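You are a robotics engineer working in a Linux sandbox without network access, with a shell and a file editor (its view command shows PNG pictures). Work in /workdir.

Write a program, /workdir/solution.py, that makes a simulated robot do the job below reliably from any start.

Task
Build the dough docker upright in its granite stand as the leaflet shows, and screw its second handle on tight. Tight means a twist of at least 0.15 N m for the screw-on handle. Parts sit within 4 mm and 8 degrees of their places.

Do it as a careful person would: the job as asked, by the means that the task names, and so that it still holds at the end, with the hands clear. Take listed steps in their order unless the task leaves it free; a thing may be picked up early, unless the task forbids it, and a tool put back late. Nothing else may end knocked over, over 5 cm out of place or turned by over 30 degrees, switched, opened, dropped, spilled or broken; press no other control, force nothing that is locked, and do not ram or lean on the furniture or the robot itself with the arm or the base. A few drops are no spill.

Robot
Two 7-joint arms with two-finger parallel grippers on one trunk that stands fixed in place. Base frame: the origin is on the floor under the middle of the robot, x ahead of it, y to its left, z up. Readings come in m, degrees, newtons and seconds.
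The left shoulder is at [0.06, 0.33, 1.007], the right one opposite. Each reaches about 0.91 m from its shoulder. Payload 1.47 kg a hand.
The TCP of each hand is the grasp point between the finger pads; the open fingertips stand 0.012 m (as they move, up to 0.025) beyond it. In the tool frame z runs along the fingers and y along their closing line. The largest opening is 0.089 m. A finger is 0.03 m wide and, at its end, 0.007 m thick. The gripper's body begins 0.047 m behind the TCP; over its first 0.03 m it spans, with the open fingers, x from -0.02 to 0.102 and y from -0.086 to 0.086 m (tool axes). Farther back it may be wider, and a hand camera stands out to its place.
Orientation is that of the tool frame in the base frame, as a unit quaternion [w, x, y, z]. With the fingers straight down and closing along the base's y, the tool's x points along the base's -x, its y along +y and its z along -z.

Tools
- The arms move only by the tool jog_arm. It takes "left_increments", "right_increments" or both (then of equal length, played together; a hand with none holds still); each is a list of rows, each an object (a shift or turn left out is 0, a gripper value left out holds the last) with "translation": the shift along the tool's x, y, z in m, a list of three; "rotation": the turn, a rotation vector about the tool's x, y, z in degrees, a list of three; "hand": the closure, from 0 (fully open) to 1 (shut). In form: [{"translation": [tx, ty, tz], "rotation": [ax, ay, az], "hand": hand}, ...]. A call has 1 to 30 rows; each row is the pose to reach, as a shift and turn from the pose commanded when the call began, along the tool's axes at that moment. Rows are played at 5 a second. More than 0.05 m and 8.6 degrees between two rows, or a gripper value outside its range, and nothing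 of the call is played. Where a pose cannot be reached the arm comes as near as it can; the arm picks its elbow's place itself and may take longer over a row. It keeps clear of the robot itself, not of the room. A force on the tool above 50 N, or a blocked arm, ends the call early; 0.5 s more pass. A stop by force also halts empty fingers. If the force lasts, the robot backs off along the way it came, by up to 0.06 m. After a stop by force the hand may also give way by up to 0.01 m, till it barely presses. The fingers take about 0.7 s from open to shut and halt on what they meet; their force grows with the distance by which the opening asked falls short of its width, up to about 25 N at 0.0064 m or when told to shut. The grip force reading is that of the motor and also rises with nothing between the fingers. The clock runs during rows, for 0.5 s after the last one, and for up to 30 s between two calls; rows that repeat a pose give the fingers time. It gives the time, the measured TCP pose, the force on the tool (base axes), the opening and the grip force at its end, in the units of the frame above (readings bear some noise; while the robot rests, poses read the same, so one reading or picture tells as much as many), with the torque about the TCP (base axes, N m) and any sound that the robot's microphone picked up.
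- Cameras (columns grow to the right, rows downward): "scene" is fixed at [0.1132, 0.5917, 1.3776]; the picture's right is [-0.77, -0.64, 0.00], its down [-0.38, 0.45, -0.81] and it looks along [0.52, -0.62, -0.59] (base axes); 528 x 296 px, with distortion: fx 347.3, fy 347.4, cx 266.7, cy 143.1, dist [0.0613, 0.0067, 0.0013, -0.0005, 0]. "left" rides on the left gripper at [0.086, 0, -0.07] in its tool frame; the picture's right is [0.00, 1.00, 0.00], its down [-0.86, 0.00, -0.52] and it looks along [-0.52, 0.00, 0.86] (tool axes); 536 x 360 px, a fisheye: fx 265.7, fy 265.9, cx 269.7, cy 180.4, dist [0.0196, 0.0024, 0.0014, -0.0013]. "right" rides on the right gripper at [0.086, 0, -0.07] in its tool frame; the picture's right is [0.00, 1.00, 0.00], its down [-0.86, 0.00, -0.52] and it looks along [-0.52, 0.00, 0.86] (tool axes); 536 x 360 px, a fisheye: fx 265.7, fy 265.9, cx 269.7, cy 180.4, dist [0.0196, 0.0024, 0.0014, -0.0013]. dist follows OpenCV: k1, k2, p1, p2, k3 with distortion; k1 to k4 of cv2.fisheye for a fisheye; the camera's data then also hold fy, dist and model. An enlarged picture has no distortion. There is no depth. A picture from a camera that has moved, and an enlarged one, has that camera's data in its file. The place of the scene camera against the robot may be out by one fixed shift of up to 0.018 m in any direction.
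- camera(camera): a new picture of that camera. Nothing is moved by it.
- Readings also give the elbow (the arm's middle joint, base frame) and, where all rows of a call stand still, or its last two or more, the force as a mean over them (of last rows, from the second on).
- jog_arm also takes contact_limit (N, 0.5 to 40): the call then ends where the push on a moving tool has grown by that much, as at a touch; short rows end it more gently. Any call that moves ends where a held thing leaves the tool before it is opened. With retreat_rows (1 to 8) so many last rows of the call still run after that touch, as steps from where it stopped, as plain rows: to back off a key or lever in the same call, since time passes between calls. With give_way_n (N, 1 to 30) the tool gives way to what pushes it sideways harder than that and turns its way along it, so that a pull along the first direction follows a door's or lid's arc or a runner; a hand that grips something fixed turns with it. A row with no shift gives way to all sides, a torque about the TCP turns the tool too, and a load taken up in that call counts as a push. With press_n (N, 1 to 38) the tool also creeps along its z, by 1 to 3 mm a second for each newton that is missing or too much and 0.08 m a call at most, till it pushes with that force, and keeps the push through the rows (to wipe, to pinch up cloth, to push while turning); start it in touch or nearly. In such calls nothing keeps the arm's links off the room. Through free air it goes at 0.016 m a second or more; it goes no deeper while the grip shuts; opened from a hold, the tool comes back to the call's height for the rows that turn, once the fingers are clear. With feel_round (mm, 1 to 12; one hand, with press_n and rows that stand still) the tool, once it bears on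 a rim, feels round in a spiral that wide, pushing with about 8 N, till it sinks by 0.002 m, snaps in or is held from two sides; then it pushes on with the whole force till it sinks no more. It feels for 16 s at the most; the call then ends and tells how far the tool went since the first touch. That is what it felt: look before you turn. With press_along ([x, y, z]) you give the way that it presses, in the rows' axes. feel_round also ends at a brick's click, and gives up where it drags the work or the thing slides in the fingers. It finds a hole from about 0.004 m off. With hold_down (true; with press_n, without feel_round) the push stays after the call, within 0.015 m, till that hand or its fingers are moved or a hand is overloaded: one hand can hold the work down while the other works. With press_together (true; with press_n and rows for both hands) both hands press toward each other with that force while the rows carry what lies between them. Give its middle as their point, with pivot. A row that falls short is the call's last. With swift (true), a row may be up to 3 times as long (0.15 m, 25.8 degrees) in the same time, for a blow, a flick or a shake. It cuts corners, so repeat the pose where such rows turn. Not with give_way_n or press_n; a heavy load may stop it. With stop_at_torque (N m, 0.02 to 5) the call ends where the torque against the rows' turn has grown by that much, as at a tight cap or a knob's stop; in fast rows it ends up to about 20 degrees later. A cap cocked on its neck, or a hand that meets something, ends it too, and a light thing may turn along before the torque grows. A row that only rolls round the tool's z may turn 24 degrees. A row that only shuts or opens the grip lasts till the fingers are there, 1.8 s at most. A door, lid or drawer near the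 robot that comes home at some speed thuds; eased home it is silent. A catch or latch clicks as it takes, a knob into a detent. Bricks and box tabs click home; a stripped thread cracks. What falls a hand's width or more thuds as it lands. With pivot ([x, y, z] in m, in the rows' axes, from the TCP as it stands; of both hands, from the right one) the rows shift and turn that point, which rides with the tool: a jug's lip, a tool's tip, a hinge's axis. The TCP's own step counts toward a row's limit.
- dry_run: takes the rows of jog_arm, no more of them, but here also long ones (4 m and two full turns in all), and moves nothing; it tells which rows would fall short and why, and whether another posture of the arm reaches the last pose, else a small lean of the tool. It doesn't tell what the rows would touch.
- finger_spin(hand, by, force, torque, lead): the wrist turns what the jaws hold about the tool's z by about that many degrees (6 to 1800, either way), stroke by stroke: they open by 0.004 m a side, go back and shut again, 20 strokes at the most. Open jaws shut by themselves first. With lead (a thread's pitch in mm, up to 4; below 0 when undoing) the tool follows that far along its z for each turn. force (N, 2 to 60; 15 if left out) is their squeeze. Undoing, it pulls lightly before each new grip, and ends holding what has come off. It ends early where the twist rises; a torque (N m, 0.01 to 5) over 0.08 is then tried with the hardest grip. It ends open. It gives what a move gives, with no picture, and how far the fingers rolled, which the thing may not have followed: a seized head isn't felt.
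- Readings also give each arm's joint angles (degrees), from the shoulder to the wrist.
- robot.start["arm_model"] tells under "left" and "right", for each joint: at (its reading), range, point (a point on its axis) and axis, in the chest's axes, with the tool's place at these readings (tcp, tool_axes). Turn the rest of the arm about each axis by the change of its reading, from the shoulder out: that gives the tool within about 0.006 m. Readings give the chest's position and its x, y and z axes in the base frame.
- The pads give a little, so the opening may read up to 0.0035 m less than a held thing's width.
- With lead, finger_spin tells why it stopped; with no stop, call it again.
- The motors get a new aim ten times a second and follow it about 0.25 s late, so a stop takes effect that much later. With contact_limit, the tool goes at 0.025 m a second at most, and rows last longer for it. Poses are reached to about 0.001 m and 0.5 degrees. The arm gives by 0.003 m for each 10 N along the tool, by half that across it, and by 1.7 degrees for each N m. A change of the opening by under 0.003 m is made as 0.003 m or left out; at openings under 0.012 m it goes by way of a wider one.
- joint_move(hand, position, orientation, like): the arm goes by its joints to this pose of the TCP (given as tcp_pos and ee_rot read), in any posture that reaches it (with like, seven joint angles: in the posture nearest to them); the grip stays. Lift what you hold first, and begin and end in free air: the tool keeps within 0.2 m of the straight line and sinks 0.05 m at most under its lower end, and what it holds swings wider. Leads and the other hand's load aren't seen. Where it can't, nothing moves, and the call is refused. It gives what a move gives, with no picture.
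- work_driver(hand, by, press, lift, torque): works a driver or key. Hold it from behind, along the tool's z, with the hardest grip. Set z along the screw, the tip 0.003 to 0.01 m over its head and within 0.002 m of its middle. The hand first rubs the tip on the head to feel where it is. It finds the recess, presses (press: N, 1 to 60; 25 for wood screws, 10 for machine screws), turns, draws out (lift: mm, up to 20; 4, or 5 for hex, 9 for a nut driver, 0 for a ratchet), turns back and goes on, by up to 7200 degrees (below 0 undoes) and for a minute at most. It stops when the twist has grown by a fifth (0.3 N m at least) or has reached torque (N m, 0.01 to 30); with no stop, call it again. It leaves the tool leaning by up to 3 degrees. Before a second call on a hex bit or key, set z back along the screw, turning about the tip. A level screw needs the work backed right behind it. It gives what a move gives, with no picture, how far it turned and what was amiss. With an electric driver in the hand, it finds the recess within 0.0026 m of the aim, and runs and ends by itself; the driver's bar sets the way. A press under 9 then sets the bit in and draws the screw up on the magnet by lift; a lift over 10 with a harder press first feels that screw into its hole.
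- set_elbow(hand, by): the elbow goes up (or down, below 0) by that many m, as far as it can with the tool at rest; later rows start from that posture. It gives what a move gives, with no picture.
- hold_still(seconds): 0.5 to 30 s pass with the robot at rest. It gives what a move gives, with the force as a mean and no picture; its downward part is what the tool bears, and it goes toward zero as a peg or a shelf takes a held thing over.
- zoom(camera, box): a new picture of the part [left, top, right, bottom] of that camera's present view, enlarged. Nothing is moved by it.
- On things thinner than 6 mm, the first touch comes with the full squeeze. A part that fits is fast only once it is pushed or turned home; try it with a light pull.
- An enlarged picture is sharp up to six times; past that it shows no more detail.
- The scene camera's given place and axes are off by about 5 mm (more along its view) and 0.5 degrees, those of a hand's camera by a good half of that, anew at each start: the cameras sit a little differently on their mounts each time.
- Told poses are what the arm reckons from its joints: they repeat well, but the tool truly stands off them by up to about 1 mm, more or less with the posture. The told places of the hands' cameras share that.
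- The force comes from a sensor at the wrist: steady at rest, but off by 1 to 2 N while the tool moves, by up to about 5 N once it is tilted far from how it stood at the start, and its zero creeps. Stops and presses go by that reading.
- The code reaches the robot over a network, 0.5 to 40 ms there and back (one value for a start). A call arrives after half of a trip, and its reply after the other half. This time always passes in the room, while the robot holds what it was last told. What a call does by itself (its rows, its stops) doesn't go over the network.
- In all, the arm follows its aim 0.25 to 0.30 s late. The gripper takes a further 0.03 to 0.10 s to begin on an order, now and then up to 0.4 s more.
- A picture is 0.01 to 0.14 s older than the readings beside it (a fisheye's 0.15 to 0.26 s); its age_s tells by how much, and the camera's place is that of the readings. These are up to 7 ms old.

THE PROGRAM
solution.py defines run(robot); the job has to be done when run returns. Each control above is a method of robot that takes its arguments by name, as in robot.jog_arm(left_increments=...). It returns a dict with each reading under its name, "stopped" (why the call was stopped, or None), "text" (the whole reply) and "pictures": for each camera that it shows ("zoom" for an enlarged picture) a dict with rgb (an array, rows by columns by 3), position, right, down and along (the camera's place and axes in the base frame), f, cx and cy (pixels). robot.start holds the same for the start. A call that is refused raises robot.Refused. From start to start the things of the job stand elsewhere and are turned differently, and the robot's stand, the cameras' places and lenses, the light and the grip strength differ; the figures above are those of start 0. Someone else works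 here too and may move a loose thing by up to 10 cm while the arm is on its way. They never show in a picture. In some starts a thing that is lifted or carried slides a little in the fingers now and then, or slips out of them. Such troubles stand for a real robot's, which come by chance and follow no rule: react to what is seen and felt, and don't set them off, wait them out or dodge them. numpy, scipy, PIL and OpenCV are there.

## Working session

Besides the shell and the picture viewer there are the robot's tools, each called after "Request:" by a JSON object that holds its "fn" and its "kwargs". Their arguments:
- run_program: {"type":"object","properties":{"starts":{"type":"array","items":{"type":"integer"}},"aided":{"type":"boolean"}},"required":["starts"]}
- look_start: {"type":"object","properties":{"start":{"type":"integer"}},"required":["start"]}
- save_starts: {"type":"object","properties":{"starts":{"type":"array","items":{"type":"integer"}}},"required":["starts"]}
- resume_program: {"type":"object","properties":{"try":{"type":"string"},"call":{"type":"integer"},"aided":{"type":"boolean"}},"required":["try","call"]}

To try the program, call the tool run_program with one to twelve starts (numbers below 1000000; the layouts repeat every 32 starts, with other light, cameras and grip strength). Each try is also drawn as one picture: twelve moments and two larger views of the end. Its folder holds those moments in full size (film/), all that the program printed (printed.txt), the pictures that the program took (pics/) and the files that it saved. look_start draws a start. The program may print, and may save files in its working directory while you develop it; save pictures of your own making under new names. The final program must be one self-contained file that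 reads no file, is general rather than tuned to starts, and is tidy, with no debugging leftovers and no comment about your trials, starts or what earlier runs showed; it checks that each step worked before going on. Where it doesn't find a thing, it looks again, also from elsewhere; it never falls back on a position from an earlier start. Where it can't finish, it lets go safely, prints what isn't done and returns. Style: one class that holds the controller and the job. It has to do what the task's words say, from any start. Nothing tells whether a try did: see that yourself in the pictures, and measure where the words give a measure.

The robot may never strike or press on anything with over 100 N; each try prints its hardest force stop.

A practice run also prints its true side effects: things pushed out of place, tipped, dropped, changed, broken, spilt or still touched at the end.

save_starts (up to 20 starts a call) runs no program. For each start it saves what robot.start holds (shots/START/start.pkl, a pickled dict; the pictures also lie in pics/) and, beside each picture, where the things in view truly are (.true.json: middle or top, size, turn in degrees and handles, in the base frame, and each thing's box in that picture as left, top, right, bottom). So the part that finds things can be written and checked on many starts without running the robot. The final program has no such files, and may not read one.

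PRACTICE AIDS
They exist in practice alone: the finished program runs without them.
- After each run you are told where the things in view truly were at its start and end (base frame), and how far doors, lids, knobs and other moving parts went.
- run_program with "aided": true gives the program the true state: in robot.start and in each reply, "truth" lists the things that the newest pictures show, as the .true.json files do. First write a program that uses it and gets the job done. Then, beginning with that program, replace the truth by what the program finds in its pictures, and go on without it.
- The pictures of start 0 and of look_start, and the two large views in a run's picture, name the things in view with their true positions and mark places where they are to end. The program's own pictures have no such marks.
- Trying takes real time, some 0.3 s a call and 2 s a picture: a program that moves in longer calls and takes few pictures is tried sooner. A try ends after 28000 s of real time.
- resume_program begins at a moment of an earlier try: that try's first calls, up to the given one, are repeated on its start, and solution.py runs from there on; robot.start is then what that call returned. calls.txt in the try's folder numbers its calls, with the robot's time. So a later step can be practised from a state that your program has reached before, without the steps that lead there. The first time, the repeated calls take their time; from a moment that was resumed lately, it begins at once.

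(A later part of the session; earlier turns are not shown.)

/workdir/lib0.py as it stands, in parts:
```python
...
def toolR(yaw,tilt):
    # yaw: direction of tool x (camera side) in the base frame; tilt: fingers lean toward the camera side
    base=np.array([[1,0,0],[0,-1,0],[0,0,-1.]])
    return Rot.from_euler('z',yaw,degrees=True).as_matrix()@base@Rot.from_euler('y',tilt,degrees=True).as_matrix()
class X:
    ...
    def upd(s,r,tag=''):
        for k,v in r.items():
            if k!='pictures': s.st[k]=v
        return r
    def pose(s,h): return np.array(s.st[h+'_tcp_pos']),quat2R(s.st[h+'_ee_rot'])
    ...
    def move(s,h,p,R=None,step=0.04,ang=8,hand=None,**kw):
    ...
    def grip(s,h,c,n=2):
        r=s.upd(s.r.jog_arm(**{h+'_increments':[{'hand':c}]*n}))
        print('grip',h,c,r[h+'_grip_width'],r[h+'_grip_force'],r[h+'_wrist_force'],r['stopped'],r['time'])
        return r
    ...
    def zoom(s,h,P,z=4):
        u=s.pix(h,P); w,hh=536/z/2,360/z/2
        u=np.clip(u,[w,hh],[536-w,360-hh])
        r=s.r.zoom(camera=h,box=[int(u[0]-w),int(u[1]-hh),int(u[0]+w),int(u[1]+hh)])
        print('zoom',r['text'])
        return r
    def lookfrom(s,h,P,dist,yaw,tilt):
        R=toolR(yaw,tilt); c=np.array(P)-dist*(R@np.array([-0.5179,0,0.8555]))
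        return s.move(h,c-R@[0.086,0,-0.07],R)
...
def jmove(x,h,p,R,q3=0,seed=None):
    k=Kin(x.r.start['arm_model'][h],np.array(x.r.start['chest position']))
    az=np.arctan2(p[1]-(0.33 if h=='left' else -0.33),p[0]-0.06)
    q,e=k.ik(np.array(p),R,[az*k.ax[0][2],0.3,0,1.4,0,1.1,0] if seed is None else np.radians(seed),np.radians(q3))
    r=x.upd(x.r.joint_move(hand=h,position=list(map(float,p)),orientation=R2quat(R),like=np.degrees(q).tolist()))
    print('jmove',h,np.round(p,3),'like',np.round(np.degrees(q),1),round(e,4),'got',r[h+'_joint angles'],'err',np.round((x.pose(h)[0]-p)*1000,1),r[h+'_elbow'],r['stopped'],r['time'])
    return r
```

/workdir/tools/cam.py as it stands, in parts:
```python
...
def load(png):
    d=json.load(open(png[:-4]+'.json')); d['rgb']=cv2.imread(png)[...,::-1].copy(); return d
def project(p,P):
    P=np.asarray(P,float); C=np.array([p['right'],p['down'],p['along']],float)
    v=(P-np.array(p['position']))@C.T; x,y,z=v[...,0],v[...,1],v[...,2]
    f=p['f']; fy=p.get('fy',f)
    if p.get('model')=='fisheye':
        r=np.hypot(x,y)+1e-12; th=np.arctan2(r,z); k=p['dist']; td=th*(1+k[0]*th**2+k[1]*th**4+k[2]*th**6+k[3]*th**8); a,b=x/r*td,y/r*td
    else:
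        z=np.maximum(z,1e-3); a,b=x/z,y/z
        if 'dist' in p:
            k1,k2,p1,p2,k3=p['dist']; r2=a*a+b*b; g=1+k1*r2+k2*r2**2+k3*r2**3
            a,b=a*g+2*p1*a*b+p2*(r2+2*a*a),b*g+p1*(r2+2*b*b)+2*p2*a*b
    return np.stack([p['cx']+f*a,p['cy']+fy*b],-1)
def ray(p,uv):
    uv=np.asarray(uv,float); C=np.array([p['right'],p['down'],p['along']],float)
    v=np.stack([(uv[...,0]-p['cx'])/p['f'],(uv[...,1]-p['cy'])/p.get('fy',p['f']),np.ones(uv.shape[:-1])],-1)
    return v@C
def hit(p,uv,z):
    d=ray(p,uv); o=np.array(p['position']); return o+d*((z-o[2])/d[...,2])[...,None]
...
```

View /workdir/out/m.png

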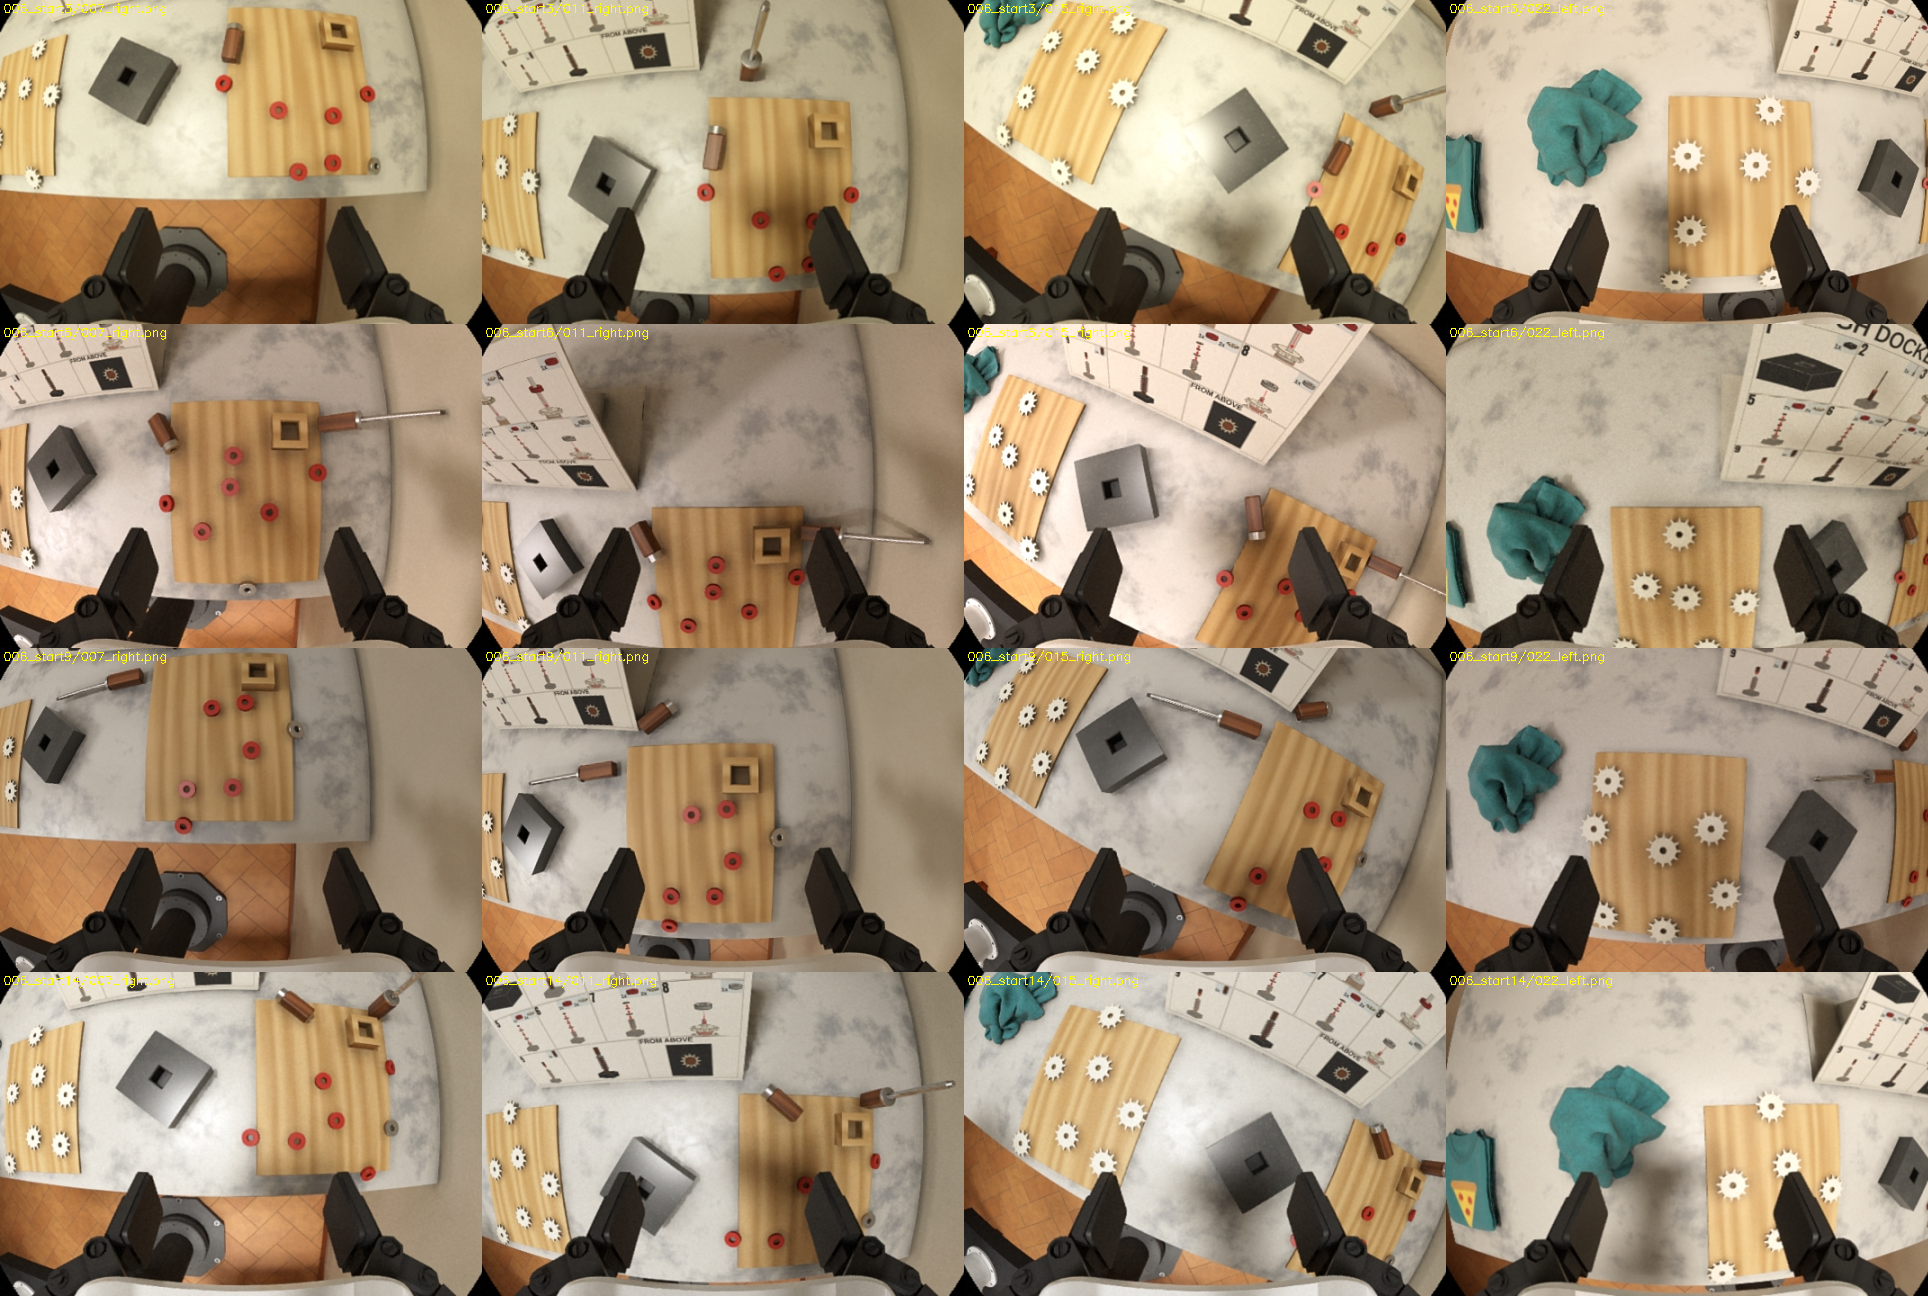

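```bash
cd /workdir; cat >> lib0.py <<'E'
import builtins
_log=open('log.txt','w')
def print(*a,**k): builtins.print(*a,**k,file=_log,flush=True)
E
cat lib0.py > solution.py; cat >> solution.py <<'E'
def run(robot):
    x=X(robot); meta=[]
    def z(h,tag,P=None,zf=None,box=None):
        r=x.zoom(h,P,zf) if box is None else robot.zoom(camera=h,box=box)
        meta.append(dict(h=h,tag=tag,pic=r['pictures']['zoom'],pose=x.pose(h),w=x.st[h+'_grip_width'],q=x.st[h+'_joint angles']))
    for h,sg in (('right',-1),('left',1)):
        p,R=x.pose(h); x.move(h,[p[0],p[1],1.1],R)
        jmove(x,h,[0.5,0.3*sg,1.1],toolR(0,20))
    for h,sg in (('right',-1),('left',1)):
        P=np.array([0.60,-0.25,0.75]) if h=='right' else np.array([0.56,0.2,0.75])
        for yaw,tilt,d in [(0,31,0.36),(0,10,0.36),(0,45,0.34),(45,31,0.32),(90,31,0.34),(90,10,0.33),(45,10,0.36),(0,20,0.3),(-45,31,0.3),(-90,31,0.33),(-60,12,0.33),(0,31,0.27)]:
            if h=='right' and yaw>0: tilt=min(tilt,15)
            if h=='right' and yaw<0: tilt=31
            x.lookfrom(h,P,d,yaw,tilt); x.upd(robot.hold_still(seconds=0.5))
            z(h,'ba',box=[150,60,390,300])
        x.move(h,[0.72,0.3*sg,1.04] if h=='left' else [0.6,-0.15,1.04],toolR(0,40))
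        z(h,'fingers',box=[110,210,430,345]); z(h,'fingerL',box=[120,215,200,320]); z(h,'fingerR',box=[340,215,420,320])
        if h=='right':
            for c in (0.3,0.5,0.65,0.8,0.9,1.0):
                x.grip(h,c); z(h,'close',box=[170,200,370,345])
            x.grip(h,0)
            for tag,P,views in [('spacer',[0.476,-0.246,0.757],[(0,31),(0,0)]),('collar',[0.453,-0.418,0.757],[(0,25),(0,0)]),('handle',[0.675,-0.25,0.76],[(0,31),(-70,0),(20,0)]),('holder',[0.68,-0.41,0.77],[(0,31),(10,0)]),('stand',[0.641,-0.038,0.782],[(30,31),(30,5)])]:
                for yaw,tilt in views:
                    p,R=x.pose(h); x.move(h,[p[0],p[1],max(p[2],0.93)],R)
                    x.lookfrom(h,P,0.2,yaw,tilt); x.upd(robot.hold_still(seconds=0.5)); z(h,tag,P,{'stand':1.8,'spacer':6,'collar':6}.get(tag,3.5))
            x.move(h,[0.5,-0.3,1.0],toolR(0,20))
            jmove(x,h,[0.66,-0.3,0.95],toolR(180,-30),seed=[0,20,0,80,0,30,-170],q3=-10); x.upd(robot.hold_still(seconds=0.5))
            z(h,'axle',[0.799,-0.307,0.78],4); z(h,'axle',[0.799,-0.307,0.87],2.5); z(h,'axle',[0.799,-0.307,0.94],8)
            x.move(h,[0.6,-0.3,1.05],None)
            jmove(x,h,[0.5,-0.3,1.1],toolR(0,20))
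        else:
            for yaw,tilt in [(0,31),(0,0)]:
                P=[0.561,0.358,0.757]; x.lookfrom(h,P,0.2,yaw,tilt); x.upd(robot.hold_still(seconds=0.5)); z(h,'wheel',P,4.3)
            x.move(h,[0.45,0.25,1.1],toolR(0,20))
            x.move(h,[0.5,0.2,1.1],toolR(-90,70))
            x.move('right',[0.5,-0.1,1.1],toolR(0,0)); x.upd(robot.hold_still(seconds=0.5))
            z(h,'hand',[0.5,-0.1,1.2],1.3); meta[-1]['other']=x.pose('right')
            x.move('right',[0.5,-0.1,1.1],toolR(90,0),hand=0.65); x.upd(robot.hold_still(seconds=0.5))
            z(h,'hand',[0.5,-0.1,1.2],1.3); meta[-1]['other']=x.pose('right')
    pickle.dump(meta,open('meta.pkl','wb'))
E
```

```text
(no output)
```

Request:
{"fn": "run_program", "kwargs": {"starts": [13]}}

```text
start 13: the program ran to its end; ended at 171 s after 163 calls; force stops 0; side effects: none; picture: runs/007_start13/film.png
truly, at the start (base frame, m): granite stand middle [0.641, -0.038, 0.761], turned 93.0 degrees; docker axle middle [0.799, -0.307, 0.845], turned 119.0 degrees; spiked wheel middle [0.424, 0.19, 0.751], turned -90.0 degrees; red spacer middle [0.643, -0.35, 0.752], turned 75.0 degrees; spiked wheel middle [0.428, 0.333, 0.752], turned 1.0 degrees; red spacer middle [0.422, -0.179, 0.744], turned 127.0 degrees; spiked wheel middle [0.439, 0.416, 0.752], turned 1.0 degrees; red spacer middle [0.558, -0.204, 0.751], turned -168.0 degrees; spiked wheel middle [0.544, 0.2, 0.752], turned -52.0 degrees; red spacer middle [0.615, -0.198, 0.75], turned 66.0 degrees; spiked wheel middle [0.561, 0.358, 0.752], turned 179.0 degrees; red spacer middle [0.476, -0.246, 0.752], turned 18.0 degrees; spiked wheel middle [0.622, 0.443, 0.752], turned 83.0 degrees; red spacer middle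 [0.622, -0.301, 0.752], turned 177.0 degrees; spiked wheel middle [0.715, 0.372, 0.752], turned 34.0 degrees; steel collar middle [0.453, -0.418, 0.752], turned -98.0 degrees
truly, at the end (base frame, m): granite stand middle [0.641, -0.038, 0.761], turned 93.0 degrees; docker axle middle [0.799, -0.307, 0.845], turned 119.0 degrees; spiked wheel middle [0.424, 0.19, 0.751], turned -90.0 degrees; red spacer middle [0.643, -0.35, 0.752], turned 75.0 degrees; spiked wheel middle [0.428, 0.333, 0.752], turned 1.0 degrees; red spacer middle [0.422, -0.179, 0.744], turned 127.0 degrees; spiked wheel middle [0.439, 0.416, 0.752], turned 1.0 degrees; red spacer middle [0.558, -0.204, 0.751], turned -168.0 degrees; spiked wheel middle [0.544, 0.2, 0.752], turned -52.0 degrees; red spacer middle [0.615, -0.198, 0.75], turned 66.0 degrees; spiked wheel middle [0.561, 0.358, 0.752], turned 179.0 degrees; red spacer middle [0.476, -0.246, 0.752], turned 18.0 degrees; spiked wheel middle [0.622, 0.443, 0.752], turned 83.0 degrees; red spacer middle [0.622, -0.301, 0.752], turned 177.0 degrees; spiked wheel middle [0.715, 0.372, 0.752], turned 34.0 degrees; steel collar middle [0.453, -0.418, 0.752], turned -98.0 degrees
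```

```bash
cd /workdir; ls runs/007_start13; grep -E "STOP|grip" runs/007_start13/log.txt; cat > tools/show.py <<'E'
import pickle,sys,cv2,numpy as np
m=pickle.load(open(sys.argv[1],'rb')); tags=sys.argv[2].split(','); cols=int(sys.argv[3]); sc=float(sys.argv[4])
ims=[]
for i,e in enumerate(m):
    if e['tag'] in tags:
        im=cv2.resize(e['pic']['rgb'][...,::-1],None,fx=sc,fy=sc,interpolation=cv2.INTER_AREA); cv2.putText(im,f"{i} {e['tag']}",(3,14),0,0.5,(0,255,255),1); ims.append(im)
while len(ims)%cols: ims.append(ims[0]*0)
cv2.imwrite('out/m.png',np.vstack([np.hstack(ims[i:i+cols]) for i in range(0,len(ims),cols)]))
E
python3 tools/show.py runs/007_start13/meta.pkl spacer,collar,handle,holder,stand,axle,wheel,hand 6 0.6
```

```text
calls.txt
film
film.png
log.txt
meta.pkl
pics
printed.txt
solution.py
grip right 0.3 0.062 0.2 [-0.1, -0.2, -0.2] None 48.3
grip right 0.5 0.0449 0.0 [-0.1, -0.1, -0.1] None 49.5
grip right 0.65 0.0308 0.0 [-0.2, -0.2, -0.1] None 50.7
grip right 0.8 0.0179 0.1 [-0.1, -0.1, -0.2] None 51.9
grip right 0.9 0.01 0.1 [-0.1, -0.2, -0.2] None 53.1
grip right 1.0 0.0 20.3 [-0.2, -0.1, -0.2] None 54.2
grip right 0 0.0888 0.1 [-0.1, -0.1, -0.2] None 55.8
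STOP stopped in row 2 (right hand): the arm was blocked; the commanded pose is now the measured one
STOP stopped in row 2 (right hand): the arm was blocked; the commanded pose is now the measured one
STOP stopped in row 2 (right hand): the arm was blocked; the commanded pose is now the measured one
STOP stopped in row 3 (right hand): the arm was blocked; the commanded pose is now the measured one
```

View /workdir/out/m.png

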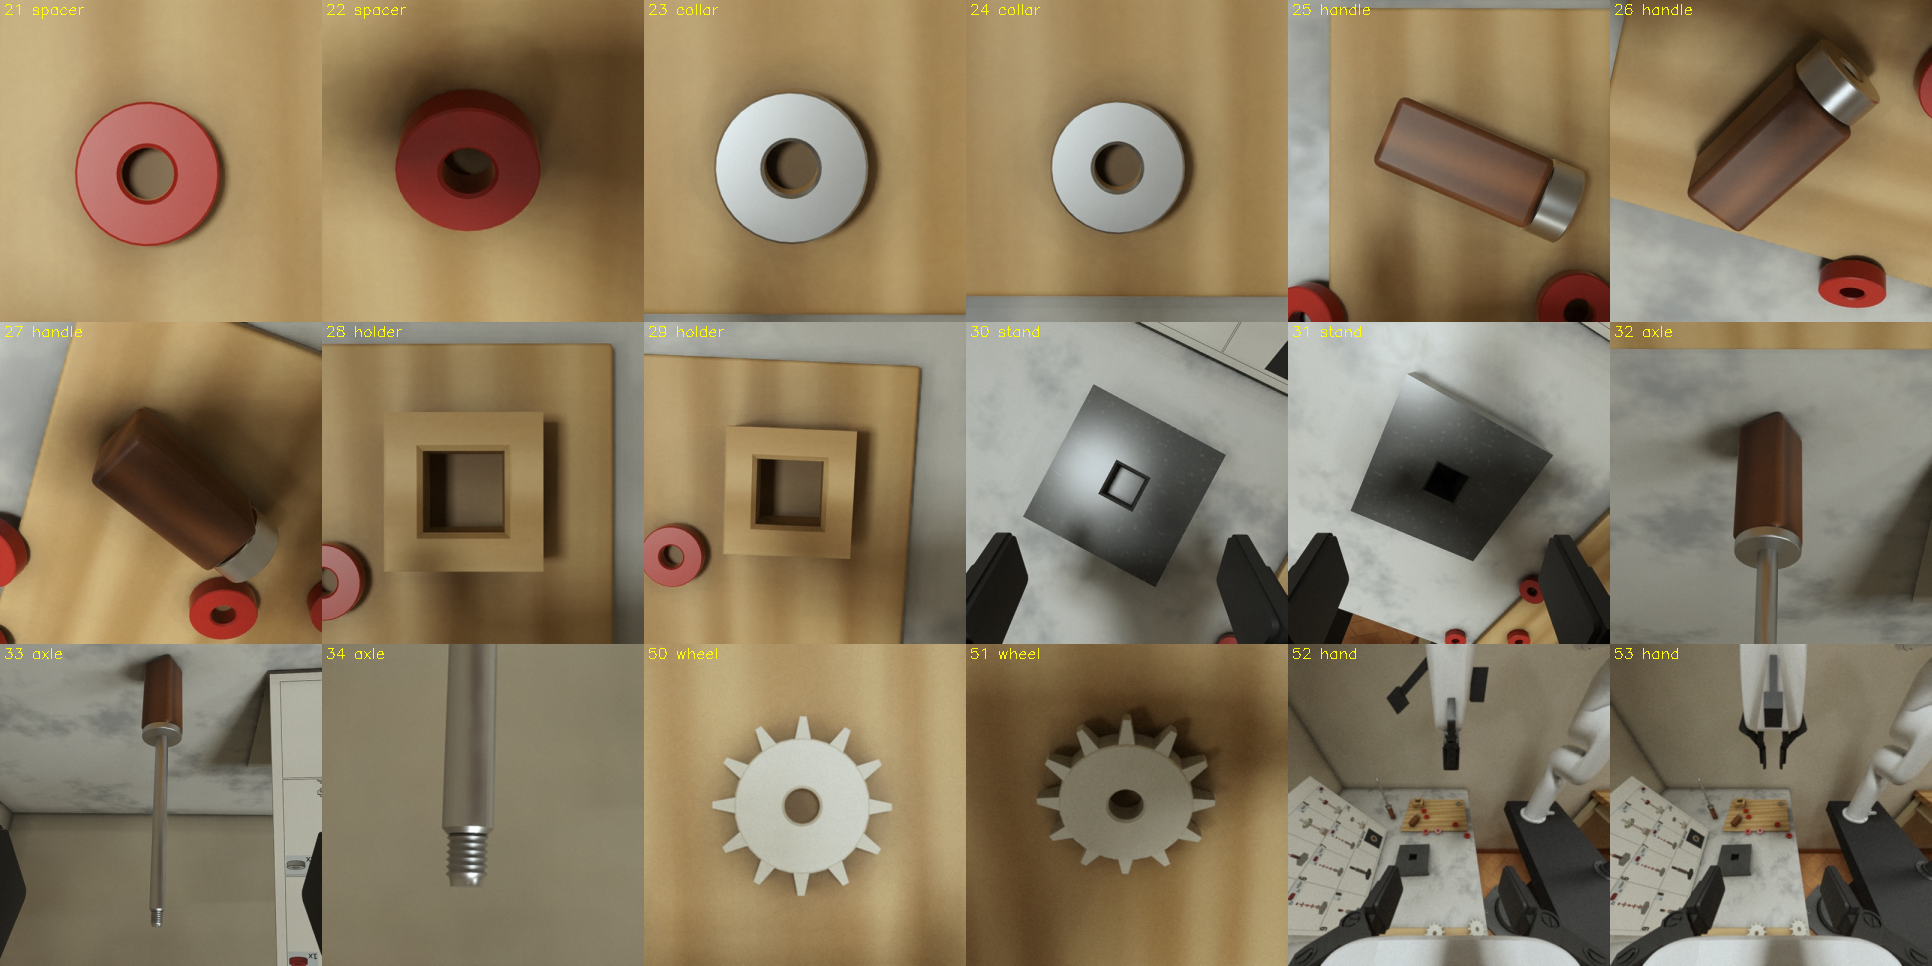

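```bash
cd /workdir; grep -E -B2 -A1 "STOP" runs/007_start13/log.txt | grep -v zoom | cut -c1-220; cat > tools/ba.py <<'E'
import sys,pickle; sys.path.insert(0,'tools')
from cam import *
from scipy.optimize import least_squares
from scipy.spatial.transform import Rotation as Rot
def corrected(p,c):
    C=np.array([p['right'],p['down'],p['along']],float).T; u,_,vt=np.linalg.svd(C); C=u@vt
    C2=C@Rot.from_rotvec(c[3:6]).as_matrix(); q=dict(p); q['position']=np.array(p['position'])+C@c[:3]; q['right'],q['down'],q['along']=C2.T
    return q
def calibrate(pics):
    sift=cv2.SIFT_create(contrastThreshold=0.01); res=0.0006
    # match on plane-rectified pictures
    K=[]
    for p in pics:
        g=cv2.cvtColor(p['rgb'],cv2.COLOR_RGB2GRAY); g=cv2.GaussianBlur(g,(0,0),1.0)
        k,d=sift.detectAndCompute(g,None); uv=np.array([a.pt for a in k])-0.25; K.append((uv,d))
    M=[]
    for i in range(len(pics)):
        for j in range(i+1,len(pics)):
            ms=cv2.BFMatcher().knnMatch(K[i][1],K[j][1],k=2)
            m=[(a.queryIdx,a.trainIdx) for a,b in ms if a.distance<0.75*b.distance]
            if len(m)>5:
                m=np.array(m); a,b=K[i][0][m[:,0]],K[j][0][m[:,1]]
                ok=np.linalg.norm(hit(pics[i],a,0.745)-hit(pics[j],b,0.745),axis=1)<0.012
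                M.append((i,j,a[ok],b[ok]))
    def res(x):
        Q=[corrected(p,x) for p in pics]; r=[]
        for i,j,a,b in M:
            da,db=ray(Q[i],a),ray(Q[j],b); da/=np.linalg.norm(da,axis=1)[:,None]; db/=np.linalg.norm(db,axis=1)[:,None]
            A=hit(Q[i],a,x[6]);B=hit(Q[j],b,x[6]); A2=hit(Q[i],a,x[6]+0.008);B2=hit(Q[j],b,x[6]+0.008)
            e1,e2=(A-B)[:,:2],(A2-B2)[:,:2]; r.append(np.where((np.linalg.norm(e1,axis=1)<np.linalg.norm(e2,axis=1))[:,None],e1,e2).ravel())
        return np.concatenate(r)*1000
    x=np.r_[np.zeros(6),0.74]
    for fs in (3,1,0.4): x=least_squares(res,x,loss='cauchy',f_scale=fs,x_scale=1e-3).x
    r=res(x); print('n',len(r)//2,'med',np.median(np.abs(r)).round(3),'t mm',(x[:3]*1000).round(2),'rot deg',np.degrees(x[3:6]).round(3),'table',x[6].round(4))
    return x[:6]
if __name__=='__main__':
    m=pickle.load(open(sys.argv[1],'rb')); cal={}
    for h in ('right','left'):
        pics=[e['pic'] for e in m if e['h']==h and e['tag']=='ba']
        cal[h]=calibrate(pics); calibrate(pics[::2]); calibrate(pics[1::2])
    pickle.dump(cal,open(sys.argv[1].replace('meta','cal'),'wb'))
E
python3 tools/ba.py runs/007_start13/meta.pkl
```

```text
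move right [ 0.4262 -0.418   0.8561] err [-0.1  0.   0.3] ang 0.37 q [39.6, -32.9, -68.1, 160.6, -62.5, 20.0, 26.2] F [0.0, -0.1, 0.0] el [-0.019, -0.458, 1.264] t 67.0
STOP stopped in row 2 (right hand): the arm was blocked; the commanded pose is now the measured one
move right [ 0.4267 -0.4186  0.93  ] err [  0.2   1.4 -44.5] ang 0.0 q [36.8, -40.1, -61.7, 159.7, -57.9, 28.7, 23.3] F [-0.1, -0.1, -0.1] el [-0.048, -0.4691, 1.2471] t 69.0
STOP stopped in row 2 (right hand): the arm was blocked; the commanded pose is now the measured one
move right [ 0.4706 -0.418   0.8581] err [-43.3   0.3  25.3] ang 24.01 q [37.6, -39.5, -62.0, 159.3, -57.2, 29.2, 23.0] F [0.1, 0.0, -0.1] el [-0.044, -0.469, 1.249] t 69.8
STOP stopped in row 2 (right hand): the arm was blocked; the commanded pose is now the measured one
move right [ 0.4273 -0.4178  0.93  ] err [ -0.6   2.  -35.6] ang 0.22 q [36.7, -41.6, -59.5, 159.0, -55.7, 31.8, 22.7] F [-0.1, -0.1, -0.2] el [-0.0529, -0.4702, 1.244] t 71.7
--
move right [ 0.6434 -0.4099  0.93  ] err [ 0.1  0.  -0.2] ang 0.0 q [104.3, -25.8, -111.4, 122.0, -44.9, 22.5, 22.4] F [-0.1, -0.4, 0.2] el [0.1429, -0.4581, 1.2631] t 90.6
STOP stopped in row 3 (right hand): the arm was blocked; the commanded pose is now the measured one
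move right [ 0.6973 -0.4069  0.8711] err [-40.3  -3.4  43.2] ang 24.31 q [112.1, -32.3, -114.8, 112.9, -43.8, 35.3, 17.6] F [0.0, 0.0, -0.1] el [0.1699, -0.4741, 1.2431] t 91.7
n 1802 med 0.503 t mm [ 3.09 -0.81  6.99] rot deg [ 0.027 -0.106  0.293] table 0.7426
n 584 med 0.455 t mm [ 2.95 -0.51  5.6 ] rot deg [ 0.059 -0.087  0.478] table 0.7426
n 231 med 0.566 t mm [4.44 0.47 7.72] rot deg [ 0.318 -0.302  0.389] table 0.7416
n 1340 med 0.471 t mm [ 0.63  1.54 -4.71] rot deg [ 0.057  0.102 -0.221] table 0.7458
n 273 med 0.515 t mm [1.39 0.88 5.6 ] rot deg [-0.016 -0.03  -2.06 ] table 0.7422
n 292 med 0.463 t mm [-0.1   2.9  -6.72] rot deg [ 0.242  0.207 -0.588] table 0.7449
```

```bash
cd /workdir; cat > tools/meas.py <<'E'
import sys,pickle; sys.path.insert(0,'tools')
from cam import *
from ba import corrected
m=pickle.load(open('runs/007_start13/meta.pkl','rb'))
def plane(p,o,ex,ey,half,res,grid=0.005):
    a=np.arange(-half,half,res); U,V=np.meshgrid(a,a)
    uv=project(p,np.array(o)+U[...,None]*np.array(ex)+V[...,None]*np.array(ey)).astype(np.float32)
    im=cv2.remap(p['rgb'],uv[...,0],uv[...,1],cv2.INTER_CUBIC)[...,::-1].copy()
    n=int(half/grid)
    for i in range(-n,n+1):
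        for j in range(-n,n+1):
            x,y=int(round((i*grid+half)/res)),int(round((j*grid+half)/res))
            cv2.circle(im,(x,y),2 if (i==0 or j==0) else 1,(0,255,0) if i%2 or j%2 else (255,0,0),-1)
    return im
if __name__=='__main__':
    c=np.array([0.002,-0.001,0.002,0,0,0])
    P=lambda i: corrected(m[i]['pic'],c) if m[i]['h']=='right' else m[i]['pic']
    ims=[plane(P(21),[0.476,-0.246,0.757],[0,-1,0],[-1,0,0],0.02,0.02/300),
     plane(P(50),[0.561,0.358,0.757],[0,-1,0],[-1,0,0],0.03,0.03/300),
     plane(P(25),[0.675,-0.25,0.759],[0.39,0.92,0],[0.92,-0.39,0],0.05,0.05/300),
     plane(P(32),[0.799,-0.307,0.78],[0,-1,0],[0,0,-1],0.05,0.05/300),
     plane(P(34),[0.799,-0.307,0.94],[0,-1,0],[0,0,-1],0.02,0.02/300),
     plane(P(30),[0.641,-0.038,0.782],[0.052,-1,0],[-1,-0.052,0],0.03,0.03/300)]
    ims=[i[:600,:600] for i in ims]
    cv2.imwrite('out/m.png',np.vstack([np.hstack(ims[:3]),np.hstack(ims[3:])]))
E
python3 tools/meas.py
```

```text
(no output)
```

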